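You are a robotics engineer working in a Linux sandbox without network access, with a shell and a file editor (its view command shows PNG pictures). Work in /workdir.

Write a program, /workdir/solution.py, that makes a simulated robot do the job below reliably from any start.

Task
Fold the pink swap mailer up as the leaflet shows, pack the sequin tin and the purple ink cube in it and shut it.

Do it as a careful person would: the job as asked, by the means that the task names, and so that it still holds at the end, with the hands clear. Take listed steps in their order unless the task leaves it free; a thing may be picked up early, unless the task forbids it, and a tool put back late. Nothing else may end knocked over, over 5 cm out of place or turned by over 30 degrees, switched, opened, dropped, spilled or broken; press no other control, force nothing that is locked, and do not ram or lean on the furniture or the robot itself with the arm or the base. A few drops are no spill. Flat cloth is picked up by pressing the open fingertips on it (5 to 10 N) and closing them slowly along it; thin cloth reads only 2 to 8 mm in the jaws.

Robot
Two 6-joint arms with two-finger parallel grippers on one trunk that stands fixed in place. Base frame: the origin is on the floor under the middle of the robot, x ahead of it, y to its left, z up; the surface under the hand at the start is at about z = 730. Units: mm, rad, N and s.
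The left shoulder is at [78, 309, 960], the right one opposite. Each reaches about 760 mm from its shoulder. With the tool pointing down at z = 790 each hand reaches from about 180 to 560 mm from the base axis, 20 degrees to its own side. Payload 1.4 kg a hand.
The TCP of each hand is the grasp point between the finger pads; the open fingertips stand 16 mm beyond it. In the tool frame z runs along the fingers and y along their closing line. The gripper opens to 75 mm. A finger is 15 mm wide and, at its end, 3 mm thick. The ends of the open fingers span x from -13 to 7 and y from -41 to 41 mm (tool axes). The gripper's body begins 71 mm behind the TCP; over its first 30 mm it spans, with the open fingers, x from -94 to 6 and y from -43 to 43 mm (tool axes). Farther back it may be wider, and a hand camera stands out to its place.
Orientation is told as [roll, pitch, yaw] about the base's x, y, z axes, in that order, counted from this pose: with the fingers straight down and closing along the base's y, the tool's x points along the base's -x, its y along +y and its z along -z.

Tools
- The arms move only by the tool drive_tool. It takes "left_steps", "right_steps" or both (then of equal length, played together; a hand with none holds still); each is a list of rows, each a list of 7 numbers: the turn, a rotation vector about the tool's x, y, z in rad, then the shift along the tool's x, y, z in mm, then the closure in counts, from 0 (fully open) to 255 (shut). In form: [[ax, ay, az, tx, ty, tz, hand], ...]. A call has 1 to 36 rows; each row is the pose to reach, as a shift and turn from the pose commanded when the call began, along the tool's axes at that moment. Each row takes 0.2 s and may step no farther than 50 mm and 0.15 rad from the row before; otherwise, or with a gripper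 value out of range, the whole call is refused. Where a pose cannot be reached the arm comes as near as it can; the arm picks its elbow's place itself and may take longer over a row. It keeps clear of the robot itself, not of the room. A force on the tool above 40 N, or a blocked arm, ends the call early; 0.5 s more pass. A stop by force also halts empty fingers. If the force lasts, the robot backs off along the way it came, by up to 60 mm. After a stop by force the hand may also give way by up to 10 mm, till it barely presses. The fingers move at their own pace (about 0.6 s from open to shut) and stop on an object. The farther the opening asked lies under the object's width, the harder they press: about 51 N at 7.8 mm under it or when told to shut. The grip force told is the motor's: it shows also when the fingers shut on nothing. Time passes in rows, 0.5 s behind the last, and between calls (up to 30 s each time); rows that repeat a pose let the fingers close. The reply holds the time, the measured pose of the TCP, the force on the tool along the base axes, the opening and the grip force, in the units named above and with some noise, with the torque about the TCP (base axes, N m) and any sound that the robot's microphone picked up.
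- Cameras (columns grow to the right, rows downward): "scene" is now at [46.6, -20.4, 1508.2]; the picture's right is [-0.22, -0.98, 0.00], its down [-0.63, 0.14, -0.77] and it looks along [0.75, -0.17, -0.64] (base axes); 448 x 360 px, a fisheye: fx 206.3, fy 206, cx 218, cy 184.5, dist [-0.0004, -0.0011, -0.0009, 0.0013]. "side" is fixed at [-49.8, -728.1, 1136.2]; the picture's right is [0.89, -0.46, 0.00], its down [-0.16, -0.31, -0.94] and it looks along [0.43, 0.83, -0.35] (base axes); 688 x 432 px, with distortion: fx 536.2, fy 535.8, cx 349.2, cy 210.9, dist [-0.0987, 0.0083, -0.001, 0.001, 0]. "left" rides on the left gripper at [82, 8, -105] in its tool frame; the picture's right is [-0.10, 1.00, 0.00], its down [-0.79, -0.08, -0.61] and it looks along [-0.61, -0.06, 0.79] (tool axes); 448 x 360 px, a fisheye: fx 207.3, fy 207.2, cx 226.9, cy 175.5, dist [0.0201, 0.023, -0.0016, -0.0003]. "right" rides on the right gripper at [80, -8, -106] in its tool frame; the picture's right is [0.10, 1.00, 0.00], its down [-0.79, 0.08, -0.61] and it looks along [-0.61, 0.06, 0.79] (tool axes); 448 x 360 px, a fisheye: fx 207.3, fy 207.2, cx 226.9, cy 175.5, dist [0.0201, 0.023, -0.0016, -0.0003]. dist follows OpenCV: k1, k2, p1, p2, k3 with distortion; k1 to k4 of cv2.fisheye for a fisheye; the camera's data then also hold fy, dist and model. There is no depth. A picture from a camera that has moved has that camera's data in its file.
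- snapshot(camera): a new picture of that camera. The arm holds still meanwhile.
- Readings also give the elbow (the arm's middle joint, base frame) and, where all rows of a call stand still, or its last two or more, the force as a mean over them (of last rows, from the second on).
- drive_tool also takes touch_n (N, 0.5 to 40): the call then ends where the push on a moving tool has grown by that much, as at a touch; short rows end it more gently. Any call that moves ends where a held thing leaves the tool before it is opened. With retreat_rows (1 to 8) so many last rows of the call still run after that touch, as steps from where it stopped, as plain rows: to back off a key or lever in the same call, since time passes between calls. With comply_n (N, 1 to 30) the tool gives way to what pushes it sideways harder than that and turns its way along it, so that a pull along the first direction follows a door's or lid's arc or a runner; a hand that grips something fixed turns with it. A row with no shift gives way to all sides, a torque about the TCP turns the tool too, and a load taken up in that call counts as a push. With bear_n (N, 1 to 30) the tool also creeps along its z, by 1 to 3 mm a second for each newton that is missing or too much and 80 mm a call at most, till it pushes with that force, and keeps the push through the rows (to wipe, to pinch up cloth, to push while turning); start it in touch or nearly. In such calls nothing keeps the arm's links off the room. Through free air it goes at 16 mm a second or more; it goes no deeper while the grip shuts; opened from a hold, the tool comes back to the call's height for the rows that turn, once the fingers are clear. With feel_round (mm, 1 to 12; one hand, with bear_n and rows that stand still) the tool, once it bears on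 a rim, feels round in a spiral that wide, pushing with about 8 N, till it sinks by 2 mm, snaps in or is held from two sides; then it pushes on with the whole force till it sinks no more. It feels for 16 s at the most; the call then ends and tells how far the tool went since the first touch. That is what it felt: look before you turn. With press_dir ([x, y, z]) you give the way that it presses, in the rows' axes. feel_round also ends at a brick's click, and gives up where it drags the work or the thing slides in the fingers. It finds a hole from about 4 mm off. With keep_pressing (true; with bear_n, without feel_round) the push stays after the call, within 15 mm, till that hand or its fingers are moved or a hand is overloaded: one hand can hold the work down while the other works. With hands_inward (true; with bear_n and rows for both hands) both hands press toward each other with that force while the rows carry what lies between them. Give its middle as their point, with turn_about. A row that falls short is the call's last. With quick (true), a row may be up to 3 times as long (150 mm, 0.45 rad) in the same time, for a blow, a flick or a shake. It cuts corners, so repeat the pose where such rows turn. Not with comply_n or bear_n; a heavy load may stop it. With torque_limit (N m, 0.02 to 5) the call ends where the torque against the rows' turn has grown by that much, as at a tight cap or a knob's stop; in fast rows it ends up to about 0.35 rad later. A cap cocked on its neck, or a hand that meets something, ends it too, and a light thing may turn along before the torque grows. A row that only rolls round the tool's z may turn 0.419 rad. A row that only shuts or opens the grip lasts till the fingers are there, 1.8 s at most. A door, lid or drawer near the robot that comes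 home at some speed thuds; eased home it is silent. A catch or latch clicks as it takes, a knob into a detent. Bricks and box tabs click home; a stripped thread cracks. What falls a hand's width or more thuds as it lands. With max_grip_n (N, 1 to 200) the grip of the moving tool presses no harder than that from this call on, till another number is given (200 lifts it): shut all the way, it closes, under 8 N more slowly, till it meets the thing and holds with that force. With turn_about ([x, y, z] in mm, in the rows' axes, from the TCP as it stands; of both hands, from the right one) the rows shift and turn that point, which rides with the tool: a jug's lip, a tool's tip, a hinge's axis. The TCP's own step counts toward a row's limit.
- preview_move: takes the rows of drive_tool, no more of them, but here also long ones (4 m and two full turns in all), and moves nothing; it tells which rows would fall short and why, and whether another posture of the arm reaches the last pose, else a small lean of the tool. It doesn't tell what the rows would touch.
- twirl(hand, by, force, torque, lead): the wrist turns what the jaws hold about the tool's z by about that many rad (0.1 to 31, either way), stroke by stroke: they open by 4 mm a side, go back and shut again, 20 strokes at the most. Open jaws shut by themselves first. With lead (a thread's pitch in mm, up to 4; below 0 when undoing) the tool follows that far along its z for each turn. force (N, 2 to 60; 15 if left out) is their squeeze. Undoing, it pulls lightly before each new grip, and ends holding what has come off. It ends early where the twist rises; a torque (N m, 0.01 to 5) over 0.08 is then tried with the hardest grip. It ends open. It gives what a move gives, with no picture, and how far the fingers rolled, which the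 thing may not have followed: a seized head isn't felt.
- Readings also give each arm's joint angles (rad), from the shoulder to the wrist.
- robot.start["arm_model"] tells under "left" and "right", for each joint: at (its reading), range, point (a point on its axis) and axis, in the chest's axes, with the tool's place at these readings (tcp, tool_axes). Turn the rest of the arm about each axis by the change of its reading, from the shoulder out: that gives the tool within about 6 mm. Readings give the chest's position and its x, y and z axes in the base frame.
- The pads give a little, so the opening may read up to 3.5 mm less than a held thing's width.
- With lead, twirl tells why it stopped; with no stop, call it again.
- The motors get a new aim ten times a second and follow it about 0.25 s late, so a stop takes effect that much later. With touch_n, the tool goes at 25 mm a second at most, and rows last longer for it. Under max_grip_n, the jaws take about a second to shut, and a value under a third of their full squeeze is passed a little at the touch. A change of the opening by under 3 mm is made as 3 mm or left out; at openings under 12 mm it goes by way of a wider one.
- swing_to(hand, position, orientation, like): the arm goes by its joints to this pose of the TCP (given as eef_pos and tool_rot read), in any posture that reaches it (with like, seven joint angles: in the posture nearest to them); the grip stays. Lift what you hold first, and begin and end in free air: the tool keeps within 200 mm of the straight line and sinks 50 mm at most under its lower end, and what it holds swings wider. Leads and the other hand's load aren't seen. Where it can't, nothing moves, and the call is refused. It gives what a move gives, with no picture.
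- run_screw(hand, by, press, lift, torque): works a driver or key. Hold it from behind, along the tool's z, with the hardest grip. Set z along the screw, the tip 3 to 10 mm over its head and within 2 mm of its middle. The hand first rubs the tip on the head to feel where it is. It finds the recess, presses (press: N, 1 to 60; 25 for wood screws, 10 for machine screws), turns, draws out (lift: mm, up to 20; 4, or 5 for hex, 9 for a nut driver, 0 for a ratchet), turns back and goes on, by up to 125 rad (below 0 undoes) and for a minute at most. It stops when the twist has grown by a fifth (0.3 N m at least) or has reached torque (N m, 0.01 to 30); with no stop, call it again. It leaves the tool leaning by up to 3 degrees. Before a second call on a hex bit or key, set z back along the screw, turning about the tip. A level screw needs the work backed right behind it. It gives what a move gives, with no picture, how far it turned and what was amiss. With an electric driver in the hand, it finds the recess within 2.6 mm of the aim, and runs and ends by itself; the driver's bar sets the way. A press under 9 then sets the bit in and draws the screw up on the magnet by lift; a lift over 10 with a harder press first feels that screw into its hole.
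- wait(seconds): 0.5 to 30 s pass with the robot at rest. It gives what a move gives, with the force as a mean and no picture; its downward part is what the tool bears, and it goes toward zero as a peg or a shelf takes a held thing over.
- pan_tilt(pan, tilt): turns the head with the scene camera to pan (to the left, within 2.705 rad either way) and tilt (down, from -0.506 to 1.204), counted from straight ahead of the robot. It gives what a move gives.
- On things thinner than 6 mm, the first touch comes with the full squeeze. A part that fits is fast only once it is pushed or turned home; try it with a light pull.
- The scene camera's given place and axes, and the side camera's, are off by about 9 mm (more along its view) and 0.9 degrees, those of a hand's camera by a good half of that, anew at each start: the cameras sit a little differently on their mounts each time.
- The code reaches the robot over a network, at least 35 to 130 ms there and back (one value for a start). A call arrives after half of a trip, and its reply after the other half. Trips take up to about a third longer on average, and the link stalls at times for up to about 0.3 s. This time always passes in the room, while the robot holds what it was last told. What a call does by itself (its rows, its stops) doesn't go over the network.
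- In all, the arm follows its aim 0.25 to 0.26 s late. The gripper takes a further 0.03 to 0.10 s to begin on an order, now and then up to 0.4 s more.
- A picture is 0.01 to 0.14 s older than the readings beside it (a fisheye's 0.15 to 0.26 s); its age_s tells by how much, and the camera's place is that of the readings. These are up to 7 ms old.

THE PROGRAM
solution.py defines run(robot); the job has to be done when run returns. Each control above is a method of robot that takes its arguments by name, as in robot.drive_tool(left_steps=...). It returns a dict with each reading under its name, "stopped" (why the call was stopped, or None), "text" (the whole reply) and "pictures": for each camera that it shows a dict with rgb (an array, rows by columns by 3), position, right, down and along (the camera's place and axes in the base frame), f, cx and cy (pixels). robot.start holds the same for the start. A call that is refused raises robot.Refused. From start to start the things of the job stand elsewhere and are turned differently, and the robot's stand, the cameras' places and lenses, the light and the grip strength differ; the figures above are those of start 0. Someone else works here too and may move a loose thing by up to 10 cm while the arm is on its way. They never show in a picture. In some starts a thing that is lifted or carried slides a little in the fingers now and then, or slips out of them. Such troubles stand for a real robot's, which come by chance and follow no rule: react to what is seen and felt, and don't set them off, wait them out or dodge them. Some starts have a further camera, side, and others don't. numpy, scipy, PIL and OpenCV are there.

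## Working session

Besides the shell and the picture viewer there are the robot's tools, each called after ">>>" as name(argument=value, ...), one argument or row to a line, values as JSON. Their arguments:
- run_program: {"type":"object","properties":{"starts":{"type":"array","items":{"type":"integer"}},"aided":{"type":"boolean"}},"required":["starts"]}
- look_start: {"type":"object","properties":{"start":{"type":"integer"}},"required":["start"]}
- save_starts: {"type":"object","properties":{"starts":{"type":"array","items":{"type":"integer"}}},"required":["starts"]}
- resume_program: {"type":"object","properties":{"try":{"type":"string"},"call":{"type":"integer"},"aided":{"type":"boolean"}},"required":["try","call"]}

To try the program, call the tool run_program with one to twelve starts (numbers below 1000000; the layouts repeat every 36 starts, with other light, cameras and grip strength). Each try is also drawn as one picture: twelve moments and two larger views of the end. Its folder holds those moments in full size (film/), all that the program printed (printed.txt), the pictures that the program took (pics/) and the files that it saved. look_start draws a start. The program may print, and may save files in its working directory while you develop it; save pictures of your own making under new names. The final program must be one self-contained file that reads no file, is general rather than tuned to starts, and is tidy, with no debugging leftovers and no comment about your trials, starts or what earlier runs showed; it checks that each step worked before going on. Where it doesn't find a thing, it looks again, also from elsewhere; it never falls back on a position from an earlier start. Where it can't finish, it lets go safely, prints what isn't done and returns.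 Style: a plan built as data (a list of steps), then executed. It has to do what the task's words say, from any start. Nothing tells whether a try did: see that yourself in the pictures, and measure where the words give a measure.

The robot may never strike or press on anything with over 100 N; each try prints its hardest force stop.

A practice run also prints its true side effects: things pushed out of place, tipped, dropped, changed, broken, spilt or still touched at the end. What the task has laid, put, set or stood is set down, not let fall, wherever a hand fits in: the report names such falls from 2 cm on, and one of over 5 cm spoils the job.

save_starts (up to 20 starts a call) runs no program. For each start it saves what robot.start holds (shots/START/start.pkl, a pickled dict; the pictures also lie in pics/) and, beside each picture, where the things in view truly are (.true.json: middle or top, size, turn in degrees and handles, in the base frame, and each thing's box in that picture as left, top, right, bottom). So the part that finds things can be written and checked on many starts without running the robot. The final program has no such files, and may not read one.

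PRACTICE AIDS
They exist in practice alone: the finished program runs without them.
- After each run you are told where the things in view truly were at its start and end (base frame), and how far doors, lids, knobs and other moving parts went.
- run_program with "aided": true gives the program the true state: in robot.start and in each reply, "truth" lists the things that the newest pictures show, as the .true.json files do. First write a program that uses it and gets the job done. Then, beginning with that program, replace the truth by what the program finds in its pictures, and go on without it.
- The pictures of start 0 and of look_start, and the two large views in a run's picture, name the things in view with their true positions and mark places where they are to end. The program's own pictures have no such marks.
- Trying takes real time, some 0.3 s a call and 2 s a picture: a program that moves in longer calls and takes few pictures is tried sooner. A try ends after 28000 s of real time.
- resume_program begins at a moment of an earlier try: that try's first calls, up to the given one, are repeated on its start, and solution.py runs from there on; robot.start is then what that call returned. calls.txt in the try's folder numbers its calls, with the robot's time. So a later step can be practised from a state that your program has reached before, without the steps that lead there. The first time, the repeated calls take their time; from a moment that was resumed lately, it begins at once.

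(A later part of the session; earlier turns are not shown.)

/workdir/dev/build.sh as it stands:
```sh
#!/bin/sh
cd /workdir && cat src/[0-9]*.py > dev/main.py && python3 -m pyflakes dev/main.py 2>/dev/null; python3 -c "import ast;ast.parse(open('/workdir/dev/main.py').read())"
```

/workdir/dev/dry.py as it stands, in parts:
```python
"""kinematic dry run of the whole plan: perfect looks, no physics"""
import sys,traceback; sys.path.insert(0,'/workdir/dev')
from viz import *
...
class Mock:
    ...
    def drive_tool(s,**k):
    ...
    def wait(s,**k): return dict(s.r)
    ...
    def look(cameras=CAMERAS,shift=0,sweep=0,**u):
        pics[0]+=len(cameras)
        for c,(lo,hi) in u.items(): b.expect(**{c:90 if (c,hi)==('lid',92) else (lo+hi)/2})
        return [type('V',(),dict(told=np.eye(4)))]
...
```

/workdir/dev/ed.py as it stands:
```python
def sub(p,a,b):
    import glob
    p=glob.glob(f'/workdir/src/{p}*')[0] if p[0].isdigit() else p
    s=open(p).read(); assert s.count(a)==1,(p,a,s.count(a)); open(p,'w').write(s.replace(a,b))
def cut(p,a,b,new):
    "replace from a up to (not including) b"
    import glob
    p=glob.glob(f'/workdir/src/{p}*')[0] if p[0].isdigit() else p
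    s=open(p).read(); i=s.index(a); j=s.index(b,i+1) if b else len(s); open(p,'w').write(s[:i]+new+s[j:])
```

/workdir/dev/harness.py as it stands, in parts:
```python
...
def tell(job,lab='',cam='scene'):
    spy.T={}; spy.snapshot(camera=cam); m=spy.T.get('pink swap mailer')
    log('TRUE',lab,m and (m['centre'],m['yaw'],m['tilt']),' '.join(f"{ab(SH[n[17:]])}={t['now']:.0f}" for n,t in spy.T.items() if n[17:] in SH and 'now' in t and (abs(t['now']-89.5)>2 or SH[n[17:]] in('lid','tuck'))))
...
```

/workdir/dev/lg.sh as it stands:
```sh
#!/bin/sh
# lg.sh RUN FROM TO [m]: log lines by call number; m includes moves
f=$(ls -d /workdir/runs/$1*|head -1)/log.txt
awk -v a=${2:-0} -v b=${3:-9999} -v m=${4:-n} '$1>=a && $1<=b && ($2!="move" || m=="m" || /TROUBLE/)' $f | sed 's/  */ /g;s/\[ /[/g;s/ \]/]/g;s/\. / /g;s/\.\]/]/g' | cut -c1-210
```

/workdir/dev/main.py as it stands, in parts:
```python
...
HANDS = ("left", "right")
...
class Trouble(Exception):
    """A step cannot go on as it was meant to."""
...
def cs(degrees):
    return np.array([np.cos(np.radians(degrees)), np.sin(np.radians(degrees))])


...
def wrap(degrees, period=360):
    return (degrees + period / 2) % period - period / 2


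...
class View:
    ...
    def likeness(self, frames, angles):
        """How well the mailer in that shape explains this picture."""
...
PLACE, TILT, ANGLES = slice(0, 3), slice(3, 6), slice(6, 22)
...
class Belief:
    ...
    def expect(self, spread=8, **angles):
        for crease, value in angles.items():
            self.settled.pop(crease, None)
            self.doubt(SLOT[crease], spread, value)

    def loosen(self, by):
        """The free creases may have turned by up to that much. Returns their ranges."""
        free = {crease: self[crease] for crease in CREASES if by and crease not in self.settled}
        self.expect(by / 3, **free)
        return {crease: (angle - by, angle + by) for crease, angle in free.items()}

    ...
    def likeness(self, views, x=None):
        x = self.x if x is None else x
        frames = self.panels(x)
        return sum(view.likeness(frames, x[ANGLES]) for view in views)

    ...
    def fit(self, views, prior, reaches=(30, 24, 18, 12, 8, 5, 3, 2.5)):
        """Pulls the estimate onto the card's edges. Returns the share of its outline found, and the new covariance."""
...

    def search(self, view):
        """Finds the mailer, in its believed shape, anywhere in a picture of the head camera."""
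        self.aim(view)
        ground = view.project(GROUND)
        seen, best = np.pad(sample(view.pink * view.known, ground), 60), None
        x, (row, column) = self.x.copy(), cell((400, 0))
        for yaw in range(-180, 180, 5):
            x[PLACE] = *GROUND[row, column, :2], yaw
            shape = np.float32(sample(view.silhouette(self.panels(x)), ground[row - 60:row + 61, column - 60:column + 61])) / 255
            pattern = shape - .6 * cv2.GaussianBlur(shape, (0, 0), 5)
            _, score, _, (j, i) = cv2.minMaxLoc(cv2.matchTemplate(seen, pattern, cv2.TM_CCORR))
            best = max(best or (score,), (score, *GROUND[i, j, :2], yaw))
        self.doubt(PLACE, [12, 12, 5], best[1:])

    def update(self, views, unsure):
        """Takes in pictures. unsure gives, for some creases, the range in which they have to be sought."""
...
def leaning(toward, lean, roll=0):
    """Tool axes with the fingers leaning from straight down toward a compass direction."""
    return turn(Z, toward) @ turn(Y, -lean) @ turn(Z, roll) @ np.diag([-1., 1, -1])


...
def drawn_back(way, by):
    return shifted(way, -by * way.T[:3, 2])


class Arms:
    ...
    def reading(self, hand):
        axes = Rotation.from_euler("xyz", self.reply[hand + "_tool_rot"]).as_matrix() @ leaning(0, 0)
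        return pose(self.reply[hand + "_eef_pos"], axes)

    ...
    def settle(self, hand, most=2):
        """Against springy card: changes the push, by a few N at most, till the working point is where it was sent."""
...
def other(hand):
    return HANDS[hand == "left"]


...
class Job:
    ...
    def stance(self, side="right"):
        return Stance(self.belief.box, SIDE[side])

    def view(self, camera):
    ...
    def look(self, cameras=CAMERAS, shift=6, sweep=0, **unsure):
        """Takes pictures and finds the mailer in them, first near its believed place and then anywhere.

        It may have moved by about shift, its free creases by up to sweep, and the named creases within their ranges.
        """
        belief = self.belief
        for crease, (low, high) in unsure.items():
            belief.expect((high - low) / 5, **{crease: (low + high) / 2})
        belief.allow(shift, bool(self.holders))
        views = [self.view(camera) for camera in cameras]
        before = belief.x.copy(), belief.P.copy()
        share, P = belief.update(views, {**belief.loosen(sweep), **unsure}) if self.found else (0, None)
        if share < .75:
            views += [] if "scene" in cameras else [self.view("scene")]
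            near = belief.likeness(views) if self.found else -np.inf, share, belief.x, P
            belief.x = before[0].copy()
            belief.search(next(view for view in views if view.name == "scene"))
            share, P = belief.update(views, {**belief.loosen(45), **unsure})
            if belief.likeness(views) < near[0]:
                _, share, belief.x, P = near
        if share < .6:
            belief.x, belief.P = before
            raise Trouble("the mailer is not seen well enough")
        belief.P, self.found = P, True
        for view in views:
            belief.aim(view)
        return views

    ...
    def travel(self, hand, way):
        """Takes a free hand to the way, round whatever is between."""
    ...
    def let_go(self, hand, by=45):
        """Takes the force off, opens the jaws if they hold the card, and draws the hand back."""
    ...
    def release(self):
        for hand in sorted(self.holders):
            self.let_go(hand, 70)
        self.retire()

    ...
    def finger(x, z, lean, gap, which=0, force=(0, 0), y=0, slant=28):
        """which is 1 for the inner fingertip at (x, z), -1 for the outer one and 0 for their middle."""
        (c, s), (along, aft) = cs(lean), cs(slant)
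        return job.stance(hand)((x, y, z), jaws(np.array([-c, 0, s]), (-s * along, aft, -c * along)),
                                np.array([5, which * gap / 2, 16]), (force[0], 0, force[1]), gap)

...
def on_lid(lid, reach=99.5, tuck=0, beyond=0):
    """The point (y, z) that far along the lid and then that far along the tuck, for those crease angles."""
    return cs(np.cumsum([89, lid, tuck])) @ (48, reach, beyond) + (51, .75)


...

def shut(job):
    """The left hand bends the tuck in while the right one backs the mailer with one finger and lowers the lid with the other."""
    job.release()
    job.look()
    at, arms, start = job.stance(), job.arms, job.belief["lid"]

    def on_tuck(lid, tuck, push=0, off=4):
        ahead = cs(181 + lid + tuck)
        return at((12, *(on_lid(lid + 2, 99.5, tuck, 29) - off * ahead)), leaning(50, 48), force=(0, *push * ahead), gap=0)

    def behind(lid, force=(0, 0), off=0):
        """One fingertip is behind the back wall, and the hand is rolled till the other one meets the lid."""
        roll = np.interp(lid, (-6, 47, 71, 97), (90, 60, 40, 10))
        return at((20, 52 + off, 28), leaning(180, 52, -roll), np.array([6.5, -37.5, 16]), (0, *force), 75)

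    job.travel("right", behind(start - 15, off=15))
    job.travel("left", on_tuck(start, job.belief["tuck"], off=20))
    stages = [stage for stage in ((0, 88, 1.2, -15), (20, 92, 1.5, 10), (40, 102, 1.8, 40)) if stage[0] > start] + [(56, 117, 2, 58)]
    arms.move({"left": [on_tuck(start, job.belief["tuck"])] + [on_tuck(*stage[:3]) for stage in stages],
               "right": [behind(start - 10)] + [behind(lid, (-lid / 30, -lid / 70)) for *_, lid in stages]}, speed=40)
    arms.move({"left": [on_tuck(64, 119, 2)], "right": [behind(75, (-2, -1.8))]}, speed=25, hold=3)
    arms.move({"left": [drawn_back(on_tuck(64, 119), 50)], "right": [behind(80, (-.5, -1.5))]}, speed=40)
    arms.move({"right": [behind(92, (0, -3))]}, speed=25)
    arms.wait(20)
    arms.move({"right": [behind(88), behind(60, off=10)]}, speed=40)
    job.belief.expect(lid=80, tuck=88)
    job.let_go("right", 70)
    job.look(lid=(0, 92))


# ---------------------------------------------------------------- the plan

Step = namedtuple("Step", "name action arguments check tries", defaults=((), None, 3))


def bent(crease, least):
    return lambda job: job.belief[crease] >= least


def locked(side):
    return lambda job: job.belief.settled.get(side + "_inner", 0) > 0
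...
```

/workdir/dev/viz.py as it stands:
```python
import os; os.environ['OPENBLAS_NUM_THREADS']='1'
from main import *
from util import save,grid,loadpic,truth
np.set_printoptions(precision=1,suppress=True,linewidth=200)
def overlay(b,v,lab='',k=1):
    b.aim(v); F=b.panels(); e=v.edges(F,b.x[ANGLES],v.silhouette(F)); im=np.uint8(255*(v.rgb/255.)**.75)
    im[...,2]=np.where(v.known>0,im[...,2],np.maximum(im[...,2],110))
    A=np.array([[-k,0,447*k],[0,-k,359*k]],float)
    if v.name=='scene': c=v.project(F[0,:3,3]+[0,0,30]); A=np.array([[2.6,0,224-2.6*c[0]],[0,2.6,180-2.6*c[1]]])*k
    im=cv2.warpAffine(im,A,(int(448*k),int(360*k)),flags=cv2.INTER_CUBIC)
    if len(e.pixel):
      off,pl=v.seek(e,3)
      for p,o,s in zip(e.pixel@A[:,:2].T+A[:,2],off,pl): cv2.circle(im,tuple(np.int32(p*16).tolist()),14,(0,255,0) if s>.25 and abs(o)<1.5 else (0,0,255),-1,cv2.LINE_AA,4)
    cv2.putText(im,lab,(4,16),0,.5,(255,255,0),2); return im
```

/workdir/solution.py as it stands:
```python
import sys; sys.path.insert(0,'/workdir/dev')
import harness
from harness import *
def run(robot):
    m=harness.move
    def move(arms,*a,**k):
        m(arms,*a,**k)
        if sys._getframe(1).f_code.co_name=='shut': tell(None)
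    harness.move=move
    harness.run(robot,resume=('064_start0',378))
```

```bash
cd /workdir && sh dev/lg.sh 068 0 9999 m
```

```text
378 STEP 22 pack the sequin tin
379 move move:7 l lag [-1.3 -6.4 -4.9] F [-1.1 -0.7 0.9] g 1.5
381 move move:7 l lag [0.4 -0.8 3.4] F [0.1 -0.5 -2.1] g 23.6
388 move move:7 r lag [0.1 -0.5 0.8] F [1.3 -0.8 3.1] g 74.9
390 move move:7 r lag [-0.6 -0.5 1.9] F [0.9 -1.5 0] g 46.7
393 look pack:1491 rs [0.89] [428 3 -90] d [0.1 6.7 0] L=-10/-12 T=71/72 LW=98 RW=95/94 
394 move move:7 r lag [-1.2 1.5 -1.5] F [-1.2 0.8 -1.1] g 46.7
395 move move:7 r lag [1.7 1.2 -2.1] F [-0.7 0.2 0.4] g 46.7
397 move move:7 r lag [2.3 -1.1 -0.1] F [-1.5 1.1 -1.2] g 55.9
397 STEP 23 pack the ink cube
403 move move:7 l lag [-1.3 -1.1 -0.9] F [0.3 -0.8 1.1] g 74.5
405 move move:7 l lag [-0 -0.2 0.1] F [0.1 -1.4 -0.1] g 32.7
408 look pack:1491 ls [0.89] [429 1 -90] d [-0.2 4.8 0.2] L=-11/-12 T=73/72 LW=96/98 RW=95 
409 move move:7 l lag [-2.4 1.9 -2] F [-1.3 -2.3 1.2] g 32.7
410 move move:7 l lag [-0.9 -1.1 -2.5] F [-0.2 -0.1 0.8] g 32.7
412 move move:7 l lag [-0.5 -2.8 -1.1] F [0.6 1.2 -0.1] g 40.7
412 STEP 24 shut the lid
417 look shut:1499 lrs [0.89] [430 2 -90] d [0.7 5.7 0.2] L=-12 T=73 LW=93/92 RW=96 
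420 move move:7 l lag [-3.7 -15.9 -16.6] F [0.4 -0.3 1.2] g 0.0 r lag [-1.6 16.5 7] F [-0.6 3.4 -0.7] g 74.9
421 TRUE ([393.0, -5.0, 731.0], -80.0, 0) L=47 B=92 T=71 RW=94 LW=92
422 move move:7 l lag [-6.4 -11.5 -14.7] F [0.9 -0.5 0.8] g 0.0 r lag [-2.9 13.2 7.7] F [-2 2.3 -0.3] g 74.9
423 TRUE ([366.0, -11.0, 731.0], -77.0, 0) L=47 B=92 RW=94 T=71 LW=92
424 move move:7 l lag [-0.8 -2.7 -0.7] F [0.7 0.1 0.2] g 0.0 r lag [-5 12.1 12.3] F [0.5 1 -0.4] g 74.9
425 TRUE ([308.0, 7.0, 731.0], -68.0, 0) L=26 T=71 RW=94 LW=92
426 move move:7 r lag [-10.7 12.8 18.9] F [-0.4 0.2 -0.9] g 74.9
427 TRUE ([308.0, 7.0, 731.0], -68.0, 0) L=26 T=71 RW=94 LW=92
429 move move:7 r lag [1.8 -1.1 -1.6] F [0.6 -0.1 0.6] g 74.9
430 TRUE ([308.0, 7.0, 731.0], -68.0, 0) L=26 T=71 RW=94 LW=92
431 move move:7 r lag [-0.8 -0.5 3.9] F [-1 0.4 -0.1] g 74.9
435 look shut:1523 lrs [0.12, 0.91] [310 13 -68] d [2.1 6 0.2] L=28/26 T=70/71 LW=92/92 RW=89/94 
435 PRINT shut the lid: it did not come out as it should
441 look shut:1499 lrs [0.95] [287 -13 -57] d [2.7 6 0.2] L=26 T=72 LW=90/92 RW=94/94 
443 PRINT shut the lid: the left hand fell short
444 move move:7 TROUBLE the left hand fell short
444 PRINT shut the lid: the left hand fell short
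444 END sim 787 real 127 cpu 7 pics 20
```

```bash
cd /workdir
cat > /tmp/e.py <<'EOF'
import sys; sys.path.insert(0,'/workdir/dev')
from ed import *
cut('88','def shut(',None,'''def shut(job):
    """The right hand backs the mailer with one finger and lowers the lid with the other. The left hand bends the tuck in."""
    job.release()
    job.look()
    belief, arms = job.belief, job.arms

    def behind(lid, force=(0, 0), off=0, at=job.stance()):
        roll = np.interp(lid, (-6, 47, 71, 97), (90, 60, 40, 10))
        return at((20, 53 + off, 28), leaning(180, 52, -roll), np.array([6.5, -37.5, 16]), (0, *force), 75)

    def in_front(x, point, force=(0, 0)):
        return job.stance()((x, *point), leaning(50, 48), force=(0, *force), gap=0)

    def on_tuck(lid, tuck, push=0, off=4):
        ahead = cs(181 + lid + tuck)
        return in_front(0, on_lid(lid + 2, 99.5, tuck, 31) - off * ahead, push * ahead)

    job.travel("left", in_front(-22, (-68, 38)))
    job.travel("right", behind(belief["lid"] - 15, off=15))
    lids = np.linspace(min(belief["lid"], 40), 56, 5)
    arms.move({"left": [in_front(-22, (-56, 38), (push, 0)) for push in (0, .3, .5, .4, 0)],
               "right": [behind(lid, min(.6 + lid / 30, 1.4) * cs(181 + lid), 2) for lid in lids]}, speed=30)
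    arms.settle("right")
    arms.move({"left": [in_front(-22, (-85, 55)), on_tuck(52, belief["tuck"], off=22)]})
    job.look(HANDS, lid=(30, 70))
    lid = belief["lid"]
    arms.move({"left": [on_tuck(lid, belief["tuck"]), on_tuck(lid, 95, 1.3), on_tuck(lid, 117, 2)]}, speed=30)
    arms.settle("left")
    arms.move({"left": [on_tuck(63, 119, 2)], "right": [behind(75, (-1, -2))]}, speed=25)
    arms.settle("right")
    arms.move({"left": [drawn_back(on_tuck(63, 119), 50)], "right": [behind(80, (-.5, -2))]}, speed=40)
    arms.move({"right": [behind(92, (0, -3))]}, speed=25)
    arms.wait(20)
    arms.move({"right": [behind(88), behind(60, off=10)]}, speed=40)
    job.let_go("right", 70)
    belief.expect(tuck=85)
    job.look(lid=(0, 92))


''')
EOF
python3 /tmp/e.py && sh dev/build.sh && python3 dev/dry.py "range(3)" 1 q s | tail -1; sed -i "s/'064_start0',378/'068_start0',412/" solution.py
```

```text
shut the lid {'l': [(0.47, 3)], 'r': [(0.36, 3)], 'ped': [26, 33, 47], 'arms': [23, 26, 40]}
```

>>> resume_program(
  try="068_start0",
  call=412,
  aided=true,
)

```text
start 0: the program ran to its end; ended at 762 s after 39 calls; force stops 0; side effects: none; picture: runs/069_start0/film.png
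truly, at the start (base frame, mm): pink swap mailer middle [412.0, -37.0, 731.0], turned 48.0 degrees; sequin tin middle [276.0, -311.0, 739.0], turned 41.0 degrees; pink swap mailer inside top [409.0, -35.0, 732.0], turned 48.0 degrees; purple ink cube middle [468.0, 210.0, 739.0], turned -111.0 degrees; pink swap mailer left front ear middle [399.0, -161.0, 731.0], turned to -0.0 degrees (shut 90.0, open 0.0); pink swap mailer left inner wall middle [307.0, -153.0, 731.0], turned to -0.0 degrees (shut 90.0, open 0.0); pink swap mailer left wall top middle [324.0, -134.0, 731.0], turned to -0.0 degrees (shut 90.0, open 0.0); pink swap mailer left outer wall middle [342.0, -115.0, 731.0], turned to -0.0 degrees (shut 90.0, open 0.0); teal pennant middle [282.0, 485.0, 738.0], turned -90.0 degrees; purple pennant middle [352.0, 460.0, 738.0], turned -90.0 degrees; pink swap mailer front wall middle [468.0, -87.0, 731.0], turned to 0.0 degrees (shut 90.0, open 0.0); pink swap mailer left back ear middle [291.0, -62.0, 731.0], turned to 0.0 degrees (shut 90.0, open 0.0); yellow pennant middle [352.0, 535.0, 738.0], turned -90.0 degrees; pink pennant middle [282.0, 585.0, 738.0], turned -90.0 degrees; beige release board middle [387.0, 532.0, 732.0], turned -90.0 degrees; letter r sticker middle [422.0, 485.0, 738.0], turned -90.0 degrees
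truly, at the end (base frame, mm): pink swap mailer middle [373.0, -6.0, 731.0], turned -89.0 degrees; sequin tin middle [364.0, -28.0, 741.0], turned -24.0 degrees; pink swap mailer inside top [377.0, -6.0, 732.0], turned -89.0 degrees; purple ink cube middle [366.0, 21.0, 741.0], turned -89.0 degrees; purple pennant middle [352.0, 460.0, 738.0], turned -90.0 degrees; teal pennant middle [282.0, 485.0, 738.0], turned -90.0 degrees; yellow pennant middle [352.0, 535.0, 738.0], turned -90.0 degrees; letter r sticker middle [422.0, 485.0, 738.0], turned -90.0 degrees; beige release board middle [387.0, 532.0, 732.0], turned -90.0 degrees; pink pennant middle [282.0, 585.0, 738.0], turned -90.0 degrees; letter t sticker middle [492.0, 460.0, 738.0], turned -90.0 degrees; letter c sticker middle [422.0, 585.0, 738.0], turned -90.0 degrees; letter u sticker middle [492.0, 535.0, 738.0], turned -90.0 degrees; pink swap mailer left lid wing middle [398.0, 66.0, 828.0], turned to 91.8 degrees (shut 90.0, open 0.0); pink swap mailer right lid wing middle [400.0, -77.0, 828.0], turned to 93.6 degrees (shut 90.0, open 0.0); pink swap mailer right wall top middle [375.0, -85.0, 779.0], turned to 88.7 degrees (shut 90.0, open 0.0)
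truly, parts that move: pink swap mailer left front ear turns from 90 (shut) to 0 (open) degrees: -0 at the start, -0 to 89.4 on the way, 89.4 at the end; pink swap mailer left inner wall turns from 90 (shut) to 0 (open) degrees: -0 at the start, -0 to 90.8 on the way, 90.8 at the end; pink swap mailer left wall top turns from 90 (shut) to 0 (open) degrees: -0 at the start, -0 to 88.3 on the way, 88.3 at the end; pink swap mailer left outer wall turns from 90 (shut) to 0 (open) degrees: -0 at the start, -0 to 89.4 on the way, 89.4 at the end; pink swap mailer front wall turns from 90 (shut) to 0 (open) degrees: 0 at the start, 0 to 91.3 on the way, 90.7 at the end; pink swap mailer left back ear turns from 90 (shut) to 0 (open) degrees: 0 at the start, 0 to 0 on the way, 0 at the end; pink swap mailer right lid wing turns from 90 (shut) to 0 (open) degrees: 94.3 at the start, 93.6 to 94.3 on the way, 93.6 at the end; pink swap mailer tuck flap turns from 90 (shut) to 0 (open) degrees: 71.6 at the start, 70 to 78.4 on the way, 70 at the end
429 shut the lid: the left hand cannot reach there
440 shut the lid: the left hand cannot reach there
451 shut the lid: the left hand cannot reach there
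FAILED 24 shut the lid
```

```bash
cd /workdir && sh dev/lg.sh 069 0 9999 m | head -40
```

```text
412 STEP 24 shut the lid
417 look shut:1499 lrs [0.87] [430 2 -90] d [0.8 5.8 0] L=-11 T=72 LW=93/92 RW=95 
420 move move:7 l lag [-0.7 7.5 3.3] F [-1.7 -2.3 0] g 0.0 r lag [2.4 -15.2 -9] F [-0.7 4.6 2.9] g 74.9
421 TRUE ([420.0, -3.0, 731.0], -93.0, 0) L=27 B=92 RW=94 LW=92 T=75
424 move move:7 l lag [0.5 2.1 2.9] F [-0.9 -0.2 -0.3] g 0.0
425 TRUE ([374.0, -6.0, 731.0], -89.0, 0) T=70 L=7 LW=92 RW=94
429 look shut:1520 lrs [0.3, 0.71] [376 -0 91] d [1.8 6 -179.6] L=51/7! T=38/70! LW=79/92! RW=85/94! 
429 move move:7 TROUBLE the left hand cannot reach there
429 PRINT shut the lid: the left hand cannot reach there
430 move move:7 l lag [3.4 0.4 -0.2] F [-0.5 -0.2 -0.4] g 0.0
431 move move:7 r lag [-1.9 0.4 4.5] F [0.6 -0.4 -0.6] g 74.9
437 look carry_out:1588 lrs [0.86] [375 -0 91] d [2.4 5.8 -179.7] L=35 T=43 LW=79/92! RW=83/94! 
440 look shut:1499 lrs [0.85] [376 -0 91] d [2.5 5.8 -179.6] L=36 T=43 LW=84/92! RW=83/94! 
440 PRINT shut the lid: the left hand cannot reach there
441 move move:7 l lag [0.8 0.2 0.6] F [-0.9 -0.2 -1.3] g 74.9
442 move move:7 r lag [-0.8 0.9 2] F [0.3 -0.1 -0.5] g 74.9
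448 look carry_out:1588 lrs [0.84] [375 -0 91] d [2 5.7 -179.7] L=36 T=43 LW=81/92! RW=83/94! 
451 look shut:1499 lrs [0.87] [375 -0 91] d [2.2 5.6 -179.7] L=36 T=43 LW=80/92! RW=83/94! 
451 PRINT shut the lid: the left hand cannot reach there
451 END sim 760 real 50 cpu 7 pics 20
```

```bash
cd /workdir && cat > /tmp/e.py <<'EOF'
import sys; sys.path.insert(0,'/workdir/dev')
from ed import *
sub('88','leaning(50, 48)','leaning(38, 52, -70)')
sub('50','''    def search(self, view):
        """Finds the mailer, in its believed shape, anywhere in a picture of the head camera."""''','''    def search(self, view, turned):
        """Finds the mailer anywhere in a picture of the head camera, in its believed shape and turned by so much at most."""''')
sub('50','for yaw in range(-180, 180, 5):','for yaw in wrap(self.x[2] + np.arange(-turned, turned, 5)):')
cut('70','''        before = belief.x.copy()''','''        if share < .6:''','''        before = belief.x.copy(), belief.P.copy()
        share, P = belief.update(views, {**belief.loosen(sweep), **unsure}) if self.found else (0, None)
        if share < .75:
            views += [] if "scene" in cameras else [self.view("scene")]
            fits = [(belief.likeness(views), share, belief.x, P)] * self.found
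            belief.x = before[0].copy()
            for _ in range(1 + self.found):
                belief.x[ANGLES.stop:] = before[0][ANGLES.stop:]
                belief.search(next(view for view in views if view.name == "scene"), 70 if self.found else 180)
                share, P = belief.update(views, belief.loosen(60))
                fits.append((belief.likeness(views), share, belief.x.copy(), P))
            _, share, belief.x, P = max(fits, key=lambda fit: fit[0])
''')
EOF
python3 /tmp/e.py && sh dev/build.sh && python3 dev/dry.py "range(4)" 1 q s | tail -1
```

```text
shut the lid {'l': [(0.22, 2)], 'r': [(0.36, 3)], 'ped': [28, 34, 41], 'arms': [24, 38, 45]}
```

>>> resume_program(
  try="068_start0",
  call=412,
  aided=true,
)

```text
start 0: the program ran to its end; ended at 827 s after 55 calls; force stops 0; side effects: none; picture: runs/070_start0/film.png
truly, at the start (base frame, mm): pink swap mailer middle [412.0, -37.0, 731.0], turned 48.0 degrees; sequin tin middle [276.0, -311.0, 739.0], turned 41.0 degrees; pink swap mailer inside top [409.0, -35.0, 732.0], turned 48.0 degrees; purple ink cube middle [468.0, 210.0, 739.0], turned -111.0 degrees; pink swap mailer left front ear middle [399.0, -161.0, 731.0], turned to -0.0 degrees (shut 90.0, open 0.0); pink swap mailer left inner wall middle [307.0, -153.0, 731.0], turned to -0.0 degrees (shut 90.0, open 0.0); pink swap mailer left wall top middle [324.0, -134.0, 731.0], turned to -0.0 degrees (shut 90.0, open 0.0); pink swap mailer left outer wall middle [342.0, -115.0, 731.0], turned to -0.0 degrees (shut 90.0, open 0.0); teal pennant middle [282.0, 485.0, 738.0], turned -90.0 degrees; purple pennant middle [352.0, 460.0, 738.0], turned -90.0 degrees; pink swap mailer front wall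 middle [468.0, -87.0, 731.0], turned to 0.0 degrees (shut 90.0, open 0.0); pink swap mailer left back ear middle [291.0, -62.0, 731.0], turned to 0.0 degrees (shut 90.0, open 0.0); yellow pennant middle [352.0, 535.0, 738.0], turned -90.0 degrees; pink pennant middle [282.0, 585.0, 738.0], turned -90.0 degrees; beige release board middle [387.0, 532.0, 732.0], turned -90.0 degrees; letter r sticker middle [422.0, 485.0, 738.0], turned -90.0 degrees
truly, at the end (base frame, mm): pink swap mailer middle [353.0, 8.0, 731.0], turned -113.0 degrees; sequin tin middle [339.0, -11.0, 741.0], turned -48.0 degrees; pink swap mailer inside top [356.0, 7.0, 732.0], turned -113.0 degrees; purple ink cube middle [361.0, 34.0, 741.0], turned -113.0 degrees; pink swap mailer left front ear middle [357.0, 92.0, 753.0], turned to 89.4 degrees (shut 90.0, open 0.0); pink swap mailer left wall top middle [384.0, 81.0, 779.0], turned to 88.3 degrees (shut 90.0, open 0.0); pink swap mailer left lid wing middle [396.0, 68.0, 822.0], turned to 91.8 degrees (shut 90.0, open 0.0); pink swap mailer left outer wall middle [384.0, 83.0, 755.0], turned to 89.4 degrees (shut 90.0, open 0.0); pink swap mailer left inner wall middle [382.0, 78.0, 756.0], turned to 90.8 degrees (shut 90.0, open 0.0); pink swap mailer front wall middle [306.0, 28.0, 755.0], turned to 90.6 degrees (shut 90.0, open 0.0); pink swap mailer tuck flap middle [348.0, 10.0, 872.0], turned to 70.5 degrees (shut 90.0, open 0.0); pink swap mailer lid middle [383.0, -5.0, 826.0], turned to 19.7 degrees (shut 90.0, open 0.0); pink swap mailer back wall middle [399.0, -12.0, 755.0], turned to 90.6 degrees (shut 90.0, open 0.0); pink swap mailer right lid wing middle [340.0, -64.0, 822.0], turned to 93.6 degrees (shut 90.0, open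 0.0); pink swap mailer right wall top middle [322.0, -64.0, 779.0], turned to 88.7 degrees (shut 90.0, open 0.0); pink swap mailer right inner wall middle [323.0, -62.0, 756.0], turned to 90.4 degrees (shut 90.0, open 0.0)
truly, parts that move: pink swap mailer left front ear turns from 90 (shut) to 0 (open) degrees: -0 at the start, -0 to 89.4 on the way, 89.4 at the end; pink swap mailer left inner wall turns from 90 (shut) to 0 (open) degrees: -0 at the start, -0 to 90.8 on the way, 90.8 at the end; pink swap mailer left wall top turns from 90 (shut) to 0 (open) degrees: -0 at the start, -0 to 88.3 on the way, 88.3 at the end; pink swap mailer left outer wall turns from 90 (shut) to 0 (open) degrees: -0 at the start, -0 to 89.4 on the way, 89.4 at the end; pink swap mailer front wall turns from 90 (shut) to 0 (open) degrees: 0 at the start, 0 to 91 on the way, 90.6 at the end; pink swap mailer left back ear turns from 90 (shut) to 0 (open) degrees: 0 at the start, 0 to 0 on the way, 0 at the end; pink swap mailer left lid wing turns from 90 (shut) to 0 (open) degrees: 91.8 at the start, 91.8 to 91.8 on the way, 91.8 at the end; pink swap mailer lid turns from 90 (shut) to 0 (open) degrees: -13.4 at the start, -13.4 to 54.3 on the way, 19.7 at the end
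448 shut the lid: it did not come out as it should
455 shut the lid: the left hand fell short
467 shut the lid: the left hand fell short
FAILED 24 shut the lid
```

```bash
cd /workdir && sh dev/lg.sh 070 0 9999 m | head -30
```

```text
412 STEP 24 shut the lid
417 look shut:1501 lrs [0.88] [430 2 -90] d [0.7 5.5 -0.1] L=-12 T=73 LW=93/92 RW=96 
420 move move:7 l lag [-1.5 3.4 0.6] F [0.6 -1.2 0.1] g 0.0 r lag [1 -4.6 -2] F [-0.3 2.9 0.2] g 74.9
421 TRUE ([424.0, -3.0, 731.0], -93.0, 0) B=92 L=48 T=72 RW=94 LW=92
423 move move:7 l lag [-1.8 1.6 1.2] F [-0.2 -0.4 -1.8] g 0.0
424 TRUE ([396.0, -4.0, 731.0], -93.0, 0) T=72 L=27 RW=94 LW=92
428 look shut:1522 lrs [0.14, 0.88, 0.84] [397 2 -92] d [1 6.2 0.5] L=26/27 T=70/72 LW=91/92 RW=84/94! 
429 move move:7 l lag [4.2 3.5 5] F [-0.5 -2.4 1.8] g 0.0
430 TRUE ([391.0, -2.0, 731.0], -94.0, 0) T=87 L=16 LW=92 RW=94
433 move move:7 l lag [0.2 -11.9 -11.3] F [-0.1 -0.4 0.6] g 0.0 r lag [-5.6 14.1 13.4] F [1.5 -1.1 0.9] g 74.9
434 TRUE ([356.0, 8.0, 731.0], -113.0, 0) L=20 T=70 LW=92 RW=94
437 move move:7 l lag [-1 -0.5 -1.3] F [0 -0.3 -1.3] g 0.0 r lag [-4.2 9.5 11.6] F [0.4 0.6 0.2] g 74.9
438 TRUE ([355.0, 8.0, 731.0], -113.0, 0) T=70 L=20 LW=92 RW=94
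439 move move:7 r lag [-9.7 10.9 17.2] F [-0.5 2.3 -1.3] g 74.9
440 TRUE ([353.0, 8.0, 731.0], -113.0, 0) T=70 L=20 LW=92 RW=94
442 move move:7 r lag [2.2 -0.6 -1] F [0.4 -1.2 0.1] g 74.9
443 TRUE ([353.0, 8.0, 731.0], -113.0, 0) T=70 L=20 LW=92 RW=94
444 move move:7 r lag [1.9 0 0.4] F [-0.1 0.4 -0.9] g 74.9
448 look shut:1534 lrs [0.3, 0.94, 0.95] [353 15 -112] d [-0.4 6.9 0.6] L=19/20 T=72/70 LW=93/92 RW=92/94 
448 PRINT shut the lid: it did not come out as it should
454 look shut:1501 lrs [0.96] [352 15 -112] d [-0.7 6.8 0.8] L=20 T=73 LW=94/92 RW=89/94 
455 PRINT shut the lid: the left hand fell short
456 move move:7 l lag [-0.2 2 0.5] F [1.3 -0.6 -1.1] g 0.0
457 move move:7 r lag [0.9 -0.2 0.7] F [-0.9 -1.5 -1.6] g 74.9
463 look carry_out:1590 lrs [0.94] [352 15 -112] d [-1.2 7.3 0.7] L=20 T=73 LW=94/92 RW=88 
466 look shut:1501 lrs [0.95] [352 15 -112] d [-1.2 7.2 0.7] L=20 T=73 LW=94/92 RW=88 
467 PRINT shut the lid: the left hand fell short
467 END sim 827 real 114 cpu 20 pics 25
```

```bash
cd /workdir
cat > /tmp/e.py <<'EOF'
import sys; sys.path.insert(0,'/workdir/dev')
from ed import *
cut('88','    def behind(lid, force=(0, 0), off=0, at','    def in_front','''    def behind(lid, force=(0, 0), off=0):
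        roll = np.interp(lid, (-6, 42, 65, 93), (90, 60, 40, 10))
        return job.stance()((20, 53 + off, 35), leaning(180, 52, -roll), np.array([6.5, -37.5, 16]), (0, *force), 75)

''')
cut('88','''    arms.settle("right")
    arms.move({"left": [in_front(-22, (-85''','    arms.move({"right": [behind(92','''    arms.settle("right", 1)
    arms.wait(15)
    arms.move({"right": [behind(56, (-.3, -.6), 2)]})
    arms.move({"left": [in_front(-22, (-85, 55)), on_tuck(54, belief["tuck"], off=22)]})
    job.look(HANDS, lid=(30, 70))
    lid = belief["lid"]
    if not 42 < lid < 62:
        raise Trouble("the lid does not stay half shut")
    arms.move({"left": [on_tuck(lid + 2, belief["tuck"]), on_tuck(lid + 4, 95, 1.3), on_tuck(lid + 4, 117, 2)],
               "right": [behind(lid, (-push, -.6)) for push in (.3, 1, 1.6)]}, speed=30)
    arms.settle("left", 1)
    arms.move({"left": [on_tuck(63, 119, 2)], "right": [behind(75, (-1.6, -2))]}, speed=25)
    arms.settle("right", 1)
    arms.move({"left": [drawn_back(on_tuck(63, 119), by) for by in (20, 50)], "right": [behind(80, (-.3, -2))]}, speed=40)
''')
EOF
python3 /tmp/e.py && sh dev/build.sh && sed -i "s/^    harness.move=move/    harness.move=move; PLAN[-1]=PLAN[-1]._replace(tries=1)/" solution.py
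```

```text
(no output)
```

>>> resume_program(
  try="068_start0",
  call=412,
  aided=true,
)

```text
start 0: the program ran to its end; ended at 755 s after 18 calls; force stops 0; side effects: swap box lid is still touched; picture: runs/071_start0/film.png
truly, at the start (base frame, mm): pink swap mailer middle [412.0, -37.0, 731.0], turned 48.0 degrees; sequin tin middle [276.0, -311.0, 739.0], turned 41.0 degrees; pink swap mailer inside top [409.0, -35.0, 732.0], turned 48.0 degrees; purple ink cube middle [468.0, 210.0, 739.0], turned -111.0 degrees; pink swap mailer left front ear middle [399.0, -161.0, 731.0], turned to -0.0 degrees (shut 90.0, open 0.0); pink swap mailer left inner wall middle [307.0, -153.0, 731.0], turned to -0.0 degrees (shut 90.0, open 0.0); pink swap mailer left wall top middle [324.0, -134.0, 731.0], turned to -0.0 degrees (shut 90.0, open 0.0); pink swap mailer left outer wall middle [342.0, -115.0, 731.0], turned to -0.0 degrees (shut 90.0, open 0.0); teal pennant middle [282.0, 485.0, 738.0], turned -90.0 degrees; purple pennant middle [352.0, 460.0, 738.0], turned -90.0 degrees; pink swap mailer front wall middle [468.0, -87.0, 731.0], turned to 0.0 degrees (shut 90.0, open 0.0); pink swap mailer left back ear middle [291.0, -62.0, 731.0], turned to 0.0 degrees (shut 90.0, open 0.0); yellow pennant middle [352.0, 535.0, 738.0], turned -90.0 degrees; pink pennant middle [282.0, 585.0, 738.0], turned -90.0 degrees; beige release board middle [387.0, 532.0, 732.0], turned -90.0 degrees; letter r sticker middle [422.0, 485.0, 738.0], turned -90.0 degrees
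truly, at the end (base frame, mm): pink swap mailer middle [400.0, -7.0, 731.0], turned -96.0 degrees; sequin tin middle [389.0, -28.0, 741.0], turned -31.0 degrees; pink swap mailer inside top [404.0, -7.0, 732.0], turned -96.0 degrees; purple ink cube middle [398.0, 20.0, 741.0], turned -97.0 degrees; pink swap mailer tuck flap middle [376.0, -4.0, 858.0], turned to 71.7 degrees (shut 90.0, open 0.0); pink swap mailer back wall middle [450.0, -12.0, 755.0], turned to 91.4 degrees (shut 90.0, open 0.0); pink swap mailer lid middle [423.0, -9.0, 821.0], turned to 31.2 degrees (shut 90.0, open 0.0); pink swap mailer front wall middle [349.0, -1.0, 755.0], turned to 90.8 degrees (shut 90.0, open 0.0); pink swap mailer left lid wing middle [415.0, 64.0, 813.0], turned to 91.8 degrees (shut 90.0, open 0.0); pink swap mailer right lid wing middle [399.0, -78.0, 813.0], turned to 93.6 degrees (shut 90.0, open 0.0); pink swap mailer right wall top middle [391.0, -85.0, 779.0], turned to 88.7 degrees (shut 90.0, open 0.0); pink swap mailer left wall top middle [408.0, 72.0, 779.0], turned to 88.3 degrees (shut 90.0, open 0.0); pink swap mailer right inner wall middle [391.0, -82.0, 756.0], turned to 90.4 degrees (shut 90.0, open 0.0); pink swap mailer left inner wall middle [408.0, 69.0, 756.0], turned to 90.8 degrees (shut 90.0, open 0.0); pink swap mailer right outer wall middle [391.0, -87.0, 755.0], turned to 89.4 degrees (shut 90.0, open 0.0); pink swap mailer left outer wall middle [409.0, 74.0, 755.0], turned to 89.4 degrees (shut 90.0, open 0.0)
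truly, parts that move: pink swap mailer left front ear turns from 90 (shut) to 0 (open) degrees: -0 at the start, -0 to 89.4 on the way, 89.4 at the end; pink swap mailer left inner wall turns from 90 (shut) to 0 (open) degrees: -0 at the start, -0 to 90.8 on the way, 90.8 at the end; pink swap mailer left wall top turns from 90 (shut) to 0 (open) degrees: -0 at the start, -0 to 88.3 on the way, 88.3 at the end; pink swap mailer left outer wall turns from 90 (shut) to 0 (open) degrees: -0 at the start, -0 to 89.4 on the way, 89.4 at the end; pink swap mailer front wall turns from 90 (shut) to 0 (open) degrees: 0 at the start, 0 to 91 on the way, 90.8 at the end; pink swap mailer left back ear turns from 90 (shut) to 0 (open) degrees: 0 at the start, 0 to 0 on the way, 0 at the end; pink swap mailer left lid wing turns from 90 (shut) to 0 (open) degrees: 91.8 at the start, 91.8 to 91.8 on the way, 91.8 at the end; pink swap mailer lid turns from 90 (shut) to 0 (open) degrees: -13.4 at the start, -13.4 to 54.2 on the way, 31.2 at the end
430 shut the lid: the mailer is not seen well enough
FAILED 24 shut the lid
```

```bash
cd /workdir && sh dev/lg.sh 071 0 9999 m | head -30
```

```text
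412 STEP 24 shut the lid
417 look shut:1501 lrs [0.88] [430 2 -90] d [0.7 5.7 0.1] L=-12 T=73 LW=94/92 RW=96 
420 move move:7 l lag [-1.6 2.5 0.7] F [-1.2 -1 -0.2] g 0.0 r lag [1.3 0.2 1] F [-0.9 4.6 1.2] g 74.9
421 TRUE ([425.0, -3.0, 731.0], -92.0, 0) L=54 B=92 T=72 RW=94 LW=92
423 move move:7 r lag [1.9 -1.7 0.2] F [-0.2 0.1 0.8] g 74.9
424 TRUE ([425.0, -3.0, 731.0], -92.0, 0) L=54 B=92 T=72 RW=94 LW=92
425 move move:7 l lag [-1 0.6 1.3] F [0.3 0.1 -1.7] g 0.0
426 TRUE ([400.0, -7.0, 731.0], -96.0, 0) T=72 L=31 LW=92 RW=94
430 look shut:1524 lrs [0.13, 0.29, 0.3] [430 2 -90] d [29.7 8.7 6.1] L=50/31! T=73/72 LW=94/92 RW=96/94 FAIL
430 PRINT shut the lid: the mailer is not seen well enough
430 END sim 754 real 52 cpu 5 pics 9
```

View /workdir/runs/071_start0/ov/0430.jpg

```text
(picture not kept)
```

```bash
cd /workdir && cat > /tmp/e.py <<'EOF'
import sys; sys.path.insert(0,'/workdir/dev')
from ed import *
sub('88','[in_front(-22, (-85, 55)), on_tuck(54, belief["tuck"], off=22)]','[in_front(-22, point) for point in ((-80, 45), (-98, 70), (-95, 105))]')
sub('88','''    arms.move({"left": [on_tuck(lid + 2,''','''    arms.move({"left": [on_tuck(lid, belief["tuck"], off=20)]})
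    arms.move({"left": [on_tuck(lid + 2,''')
EOF
python3 /tmp/e.py && sh dev/build.sh && python3 dev/dry.py "range(4)" 1 q s | tail -1
```

```text
shut the lid {'l': [(0.22, 2)], 'r': [(0.36, 3)], 'ped': [25, 29, 38], 'arms': [16, 32, 38]}
```

>>> resume_program(
  try="068_start0",
  call=412,
  aided=true,
)

```text
start 0: the program ran to its end; ended at 756 s after 19 calls; force stops 0; side effects: swap box lid is still touched; picture: runs/072_start0/film.png
truly, at the start (base frame, mm): pink swap mailer middle [412.0, -37.0, 731.0], turned 48.0 degrees; sequin tin middle [276.0, -311.0, 739.0], turned 41.0 degrees; pink swap mailer inside top [409.0, -35.0, 732.0], turned 48.0 degrees; purple ink cube middle [468.0, 210.0, 739.0], turned -111.0 degrees; pink swap mailer left front ear middle [399.0, -161.0, 731.0], turned to -0.0 degrees (shut 90.0, open 0.0); pink swap mailer left inner wall middle [307.0, -153.0, 731.0], turned to -0.0 degrees (shut 90.0, open 0.0); pink swap mailer left wall top middle [324.0, -134.0, 731.0], turned to -0.0 degrees (shut 90.0, open 0.0); pink swap mailer left outer wall middle [342.0, -115.0, 731.0], turned to -0.0 degrees (shut 90.0, open 0.0); teal pennant middle [282.0, 485.0, 738.0], turned -90.0 degrees; purple pennant middle [352.0, 460.0, 738.0], turned -90.0 degrees; pink swap mailer front wall middle [468.0, -87.0, 731.0], turned to 0.0 degrees (shut 90.0, open 0.0); pink swap mailer left back ear middle [291.0, -62.0, 731.0], turned to 0.0 degrees (shut 90.0, open 0.0); yellow pennant middle [352.0, 535.0, 738.0], turned -90.0 degrees; pink pennant middle [282.0, 585.0, 738.0], turned -90.0 degrees; beige release board middle [387.0, 532.0, 732.0], turned -90.0 degrees; letter r sticker middle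 [422.0, 485.0, 738.0], turned -90.0 degrees
truly, at the end (base frame, mm): pink swap mailer middle [402.0, -3.0, 731.0], turned -94.0 degrees; sequin tin middle [391.0, -25.0, 741.0], turned -29.0 degrees; pink swap mailer inside top [406.0, -3.0, 732.0], turned -94.0 degrees; purple ink cube middle [398.0, 24.0, 741.0], turned -94.0 degrees; pink swap mailer back wall middle [452.0, -6.0, 755.0], turned to 91.4 degrees (shut 90.0, open 0.0); pink swap mailer lid middle [424.0, -4.0, 820.0], turned to 32.3 degrees (shut 90.0, open 0.0); pink swap mailer tuck flap middle [376.0, -1.0, 856.0], turned to 71.6 degrees (shut 90.0, open 0.0); pink swap mailer right lid wing middle [404.0, -75.0, 812.0], turned to 93.6 degrees (shut 90.0, open 0.0); pink swap mailer right wall top middle [397.0, -81.0, 779.0], turned to 88.7 degrees (shut 90.0, open 0.0); pink swap mailer front wall middle [351.0, 0.0, 755.0], turned to 90.7 degrees (shut 90.0, open 0.0); pink swap mailer left lid wing middle [413.0, 69.0, 812.0], turned to 91.8 degrees (shut 90.0, open 0.0); pink swap mailer right inner wall middle [397.0, -79.0, 756.0], turned to 90.4 degrees (shut 90.0, open 0.0); pink swap mailer right outer wall middle [396.0, -84.0, 755.0], turned to 89.4 degrees (shut 90.0, open 0.0); pink swap mailer left wall top middle [407.0, 76.0, 779.0], turned to 88.3 degrees (shut 90.0, open 0.0); pink swap mailer left inner wall middle [407.0, 73.0, 756.0], turned to 90.8 degrees (shut 90.0, open 0.0); pink swap mailer left outer wall middle [407.0, 78.0, 755.0], turned to 89.4 degrees (shut 90.0, open 0.0)
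truly, parts that move: pink swap mailer left front ear turns from 90 (shut) to 0 (open) degrees: -0 at the start, -0 to 89.4 on the way, 89.4 at the end; pink swap mailer left inner wall turns from 90 (shut) to 0 (open) degrees: -0 at the start, -0 to 90.8 on the way, 90.8 at the end; pink swap mailer left wall top turns from 90 (shut) to 0 (open) degrees: -0 at the start, -0 to 88.3 on the way, 88.3 at the end; pink swap mailer left outer wall turns from 90 (shut) to 0 (open) degrees: -0 at the start, -0 to 89.4 on the way, 89.4 at the end; pink swap mailer front wall turns from 90 (shut) to 0 (open) degrees: 0 at the start, 0 to 90.8 on the way, 90.7 at the end; pink swap mailer left back ear turns from 90 (shut) to 0 (open) degrees: 0 at the start, 0 to 0 on the way, 0 at the end; pink swap mailer left lid wing turns from 90 (shut) to 0 (open) degrees: 91.8 at the start, 91.8 to 91.8 on the way, 91.8 at the end; pink swap mailer lid turns from 90 (shut) to 0 (open) degrees: -13.4 at the start, -13.4 to 54.3 on the way, 32.3 at the end
431 shut the lid: the lid does not stay half shut
FAILED 24 shut the lid
```

```bash
cd /workdir && sh dev/lg.sh 072 0 9999 m | head -30
```

```text
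412 STEP 24 shut the lid
417 look shut:1501 lrs [0.88] [429 2 -90] d [0.5 5.5 0] L=-12 T=73 LW=94/92 RW=96 
420 move move:7 l lag [-1.5 2 0.6] F [0.2 -0.8 -1.7] g 0.0 r lag [1.9 -0.6 0.5] F [-1 1.5 0.8] g 74.9
421 TRUE ([426.0, -2.0, 731.0], -92.0, 0) L=54 B=92 T=72 RW=94 LW=92
424 move move:7 r lag [0.5 -1.8 -0.1] F [0.6 -2 1.3] g 74.9
425 TRUE ([426.0, -2.0, 731.0], -92.0, 0) L=54 B=92 T=72 RW=94 LW=92
426 move move:7 l lag [-0.1 0.9 0.9] F [-0.3 0.2 -1.9] g 0.0
427 TRUE ([402.0, -3.0, 731.0], -94.0, 0) L=32 T=72 RW=94 LW=92
431 look shut:1524 lrs [0.73, 0.89, 0.88] [404 4 -93] d [1.5 6.7 1] L=35/32 T=73/72 LW=93/92 RW=94/94 
431 PRINT shut the lid: the lid does not stay half shut
431 END sim 756 real 50 cpu 5 pics 9
```

```bash
cd /workdir && cp solution.py /tmp/sol_shut.py && cat > solution.py <<'EOF'
import sys; sys.path.insert(0,'/workdir/dev')
import harness
from harness import *
def extra(job):
    arms=job.arms
    def step(h,d):
        t=arms.reading(h)[:3,:3].T@d
        arms.reply=job.robot.drive_tool(**{h+'_steps':[[0,0,0,*(t*k/4),255 if h=='left' else 0] for k in (1,2,3,4,4,4)]})
        tell(job,(arms.reply['left_eef_pos'],arms.reply['right_eef_pos']),'side')
    for i in range(7): step('left',-5*X)
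def run(robot): harness.run(robot,first=99,extra=extra)
EOF
```

```text
(no output)
```

>>> resume_program(
  try="072_start0",
  call=425,
  aided=true,
)

```text
start 0: the program ran to its end; ended at 765 s after 14 calls; force stops 0; side effects: swap box lid is still touched; picture: runs/073_start0/film.png
truly, at the start (base frame, mm): pink swap mailer middle [412.0, -37.0, 731.0], turned 48.0 degrees; sequin tin middle [276.0, -311.0, 739.0], turned 41.0 degrees; pink swap mailer inside top [409.0, -35.0, 732.0], turned 48.0 degrees; purple ink cube middle [468.0, 210.0, 739.0], turned -111.0 degrees; pink swap mailer left front ear middle [399.0, -161.0, 731.0], turned to -0.0 degrees (shut 90.0, open 0.0); pink swap mailer left inner wall middle [307.0, -153.0, 731.0], turned to -0.0 degrees (shut 90.0, open 0.0); pink swap mailer left wall top middle [324.0, -134.0, 731.0], turned to -0.0 degrees (shut 90.0, open 0.0); pink swap mailer left outer wall middle [342.0, -115.0, 731.0], turned to -0.0 degrees (shut 90.0, open 0.0); teal pennant middle [282.0, 485.0, 738.0], turned -90.0 degrees; purple pennant middle [352.0, 460.0, 738.0], turned -90.0 degrees; pink swap mailer front wall middle [468.0, -87.0, 731.0], turned to 0.0 degrees (shut 90.0, open 0.0); pink swap mailer left back ear middle [291.0, -62.0, 731.0], turned to 0.0 degrees (shut 90.0, open 0.0); yellow pennant middle [352.0, 535.0, 738.0], turned -90.0 degrees; pink pennant middle [282.0, 585.0, 738.0], turned -90.0 degrees; beige release board middle [387.0, 532.0, 732.0], turned -90.0 degrees; letter r sticker middle [422.0, 485.0, 738.0], turned -90.0 degrees
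truly, at the end (base frame, mm): pink swap mailer middle [409.0, -1.0, 731.0], turned -88.0 degrees; sequin tin middle [400.0, -24.0, 741.0], turned -23.0 degrees; pink swap mailer inside top [413.0, -1.0, 732.0], turned -88.0 degrees; purple ink cube middle [402.0, 26.0, 741.0], turned -88.0 degrees; pink swap mailer lid middle [426.0, 0.0, 817.0], turned to 38.4 degrees (shut 90.0, open 0.0); pink swap mailer front wall middle [358.0, -3.0, 755.0], turned to 90.6 degrees (shut 90.0, open 0.0); pink swap mailer back wall middle [459.0, 1.0, 755.0], turned to 91.6 degrees (shut 90.0, open 0.0); pink swap mailer left front ear middle [377.0, 77.0, 753.0], turned to 89.4 degrees (shut 90.0, open 0.0); pink swap mailer right lid wing middle [414.0, -72.0, 807.0], turned to 93.6 degrees (shut 90.0, open 0.0); pink swap mailer right wall top middle [412.0, -80.0, 779.0], turned to 88.7 degrees (shut 90.0, open 0.0); pink swap mailer tuck flap middle [375.0, -2.0, 848.0], turned to 71.6 degrees (shut 90.0, open 0.0); pink swap mailer left wall top middle [406.0, 78.0, 779.0], turned to 88.3 degrees (shut 90.0, open 0.0); pink swap mailer left inner wall middle [406.0, 75.0, 756.0], turned to 90.8 degrees (shut 90.0, open 0.0); pink swap mailer right inner wall middle [412.0, -77.0, 756.0], turned to 90.4 degrees (shut 90.0, open 0.0); pink swap mailer left outer wall middle [406.0, 80.0, 755.0], turned to 89.4 degrees (shut 90.0, open 0.0); pink swap mailer left lid wing middle [409.0, 71.0, 807.0], turned to 91.8 degrees (shut 90.0, open 0.0)
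truly, parts that move: pink swap mailer left front ear turns from 90 (shut) to 0 (open) degrees: -0 at the start, -0 to 89.4 on the way, 89.4 at the end; pink swap mailer left inner wall turns from 90 (shut) to 0 (open) degrees: -0 at the start, -0 to 90.8 on the way, 90.8 at the end; pink swap mailer left wall top turns from 90 (shut) to 0 (open) degrees: -0 at the start, -0 to 88.3 on the way, 88.3 at the end; pink swap mailer left outer wall turns from 90 (shut) to 0 (open) degrees: -0 at the start, -0 to 89.4 on the way, 89.4 at the end; pink swap mailer front wall turns from 90 (shut) to 0 (open) degrees: 0 at the start, 0 to 90.8 on the way, 90.6 at the end; pink swap mailer left back ear turns from 90 (shut) to 0 (open) degrees: 0 at the start, 0 to 0 on the way, 0 at the end; pink swap mailer left lid wing turns from 90 (shut) to 0 (open) degrees: 91.8 at the start, 91.8 to 91.8 on the way, 91.8 at the end; pink swap mailer lid turns from 90 (shut) to 0 (open) degrees: -13.4 at the start, -13.4 to 54.3 on the way, 38.4 at the end
```

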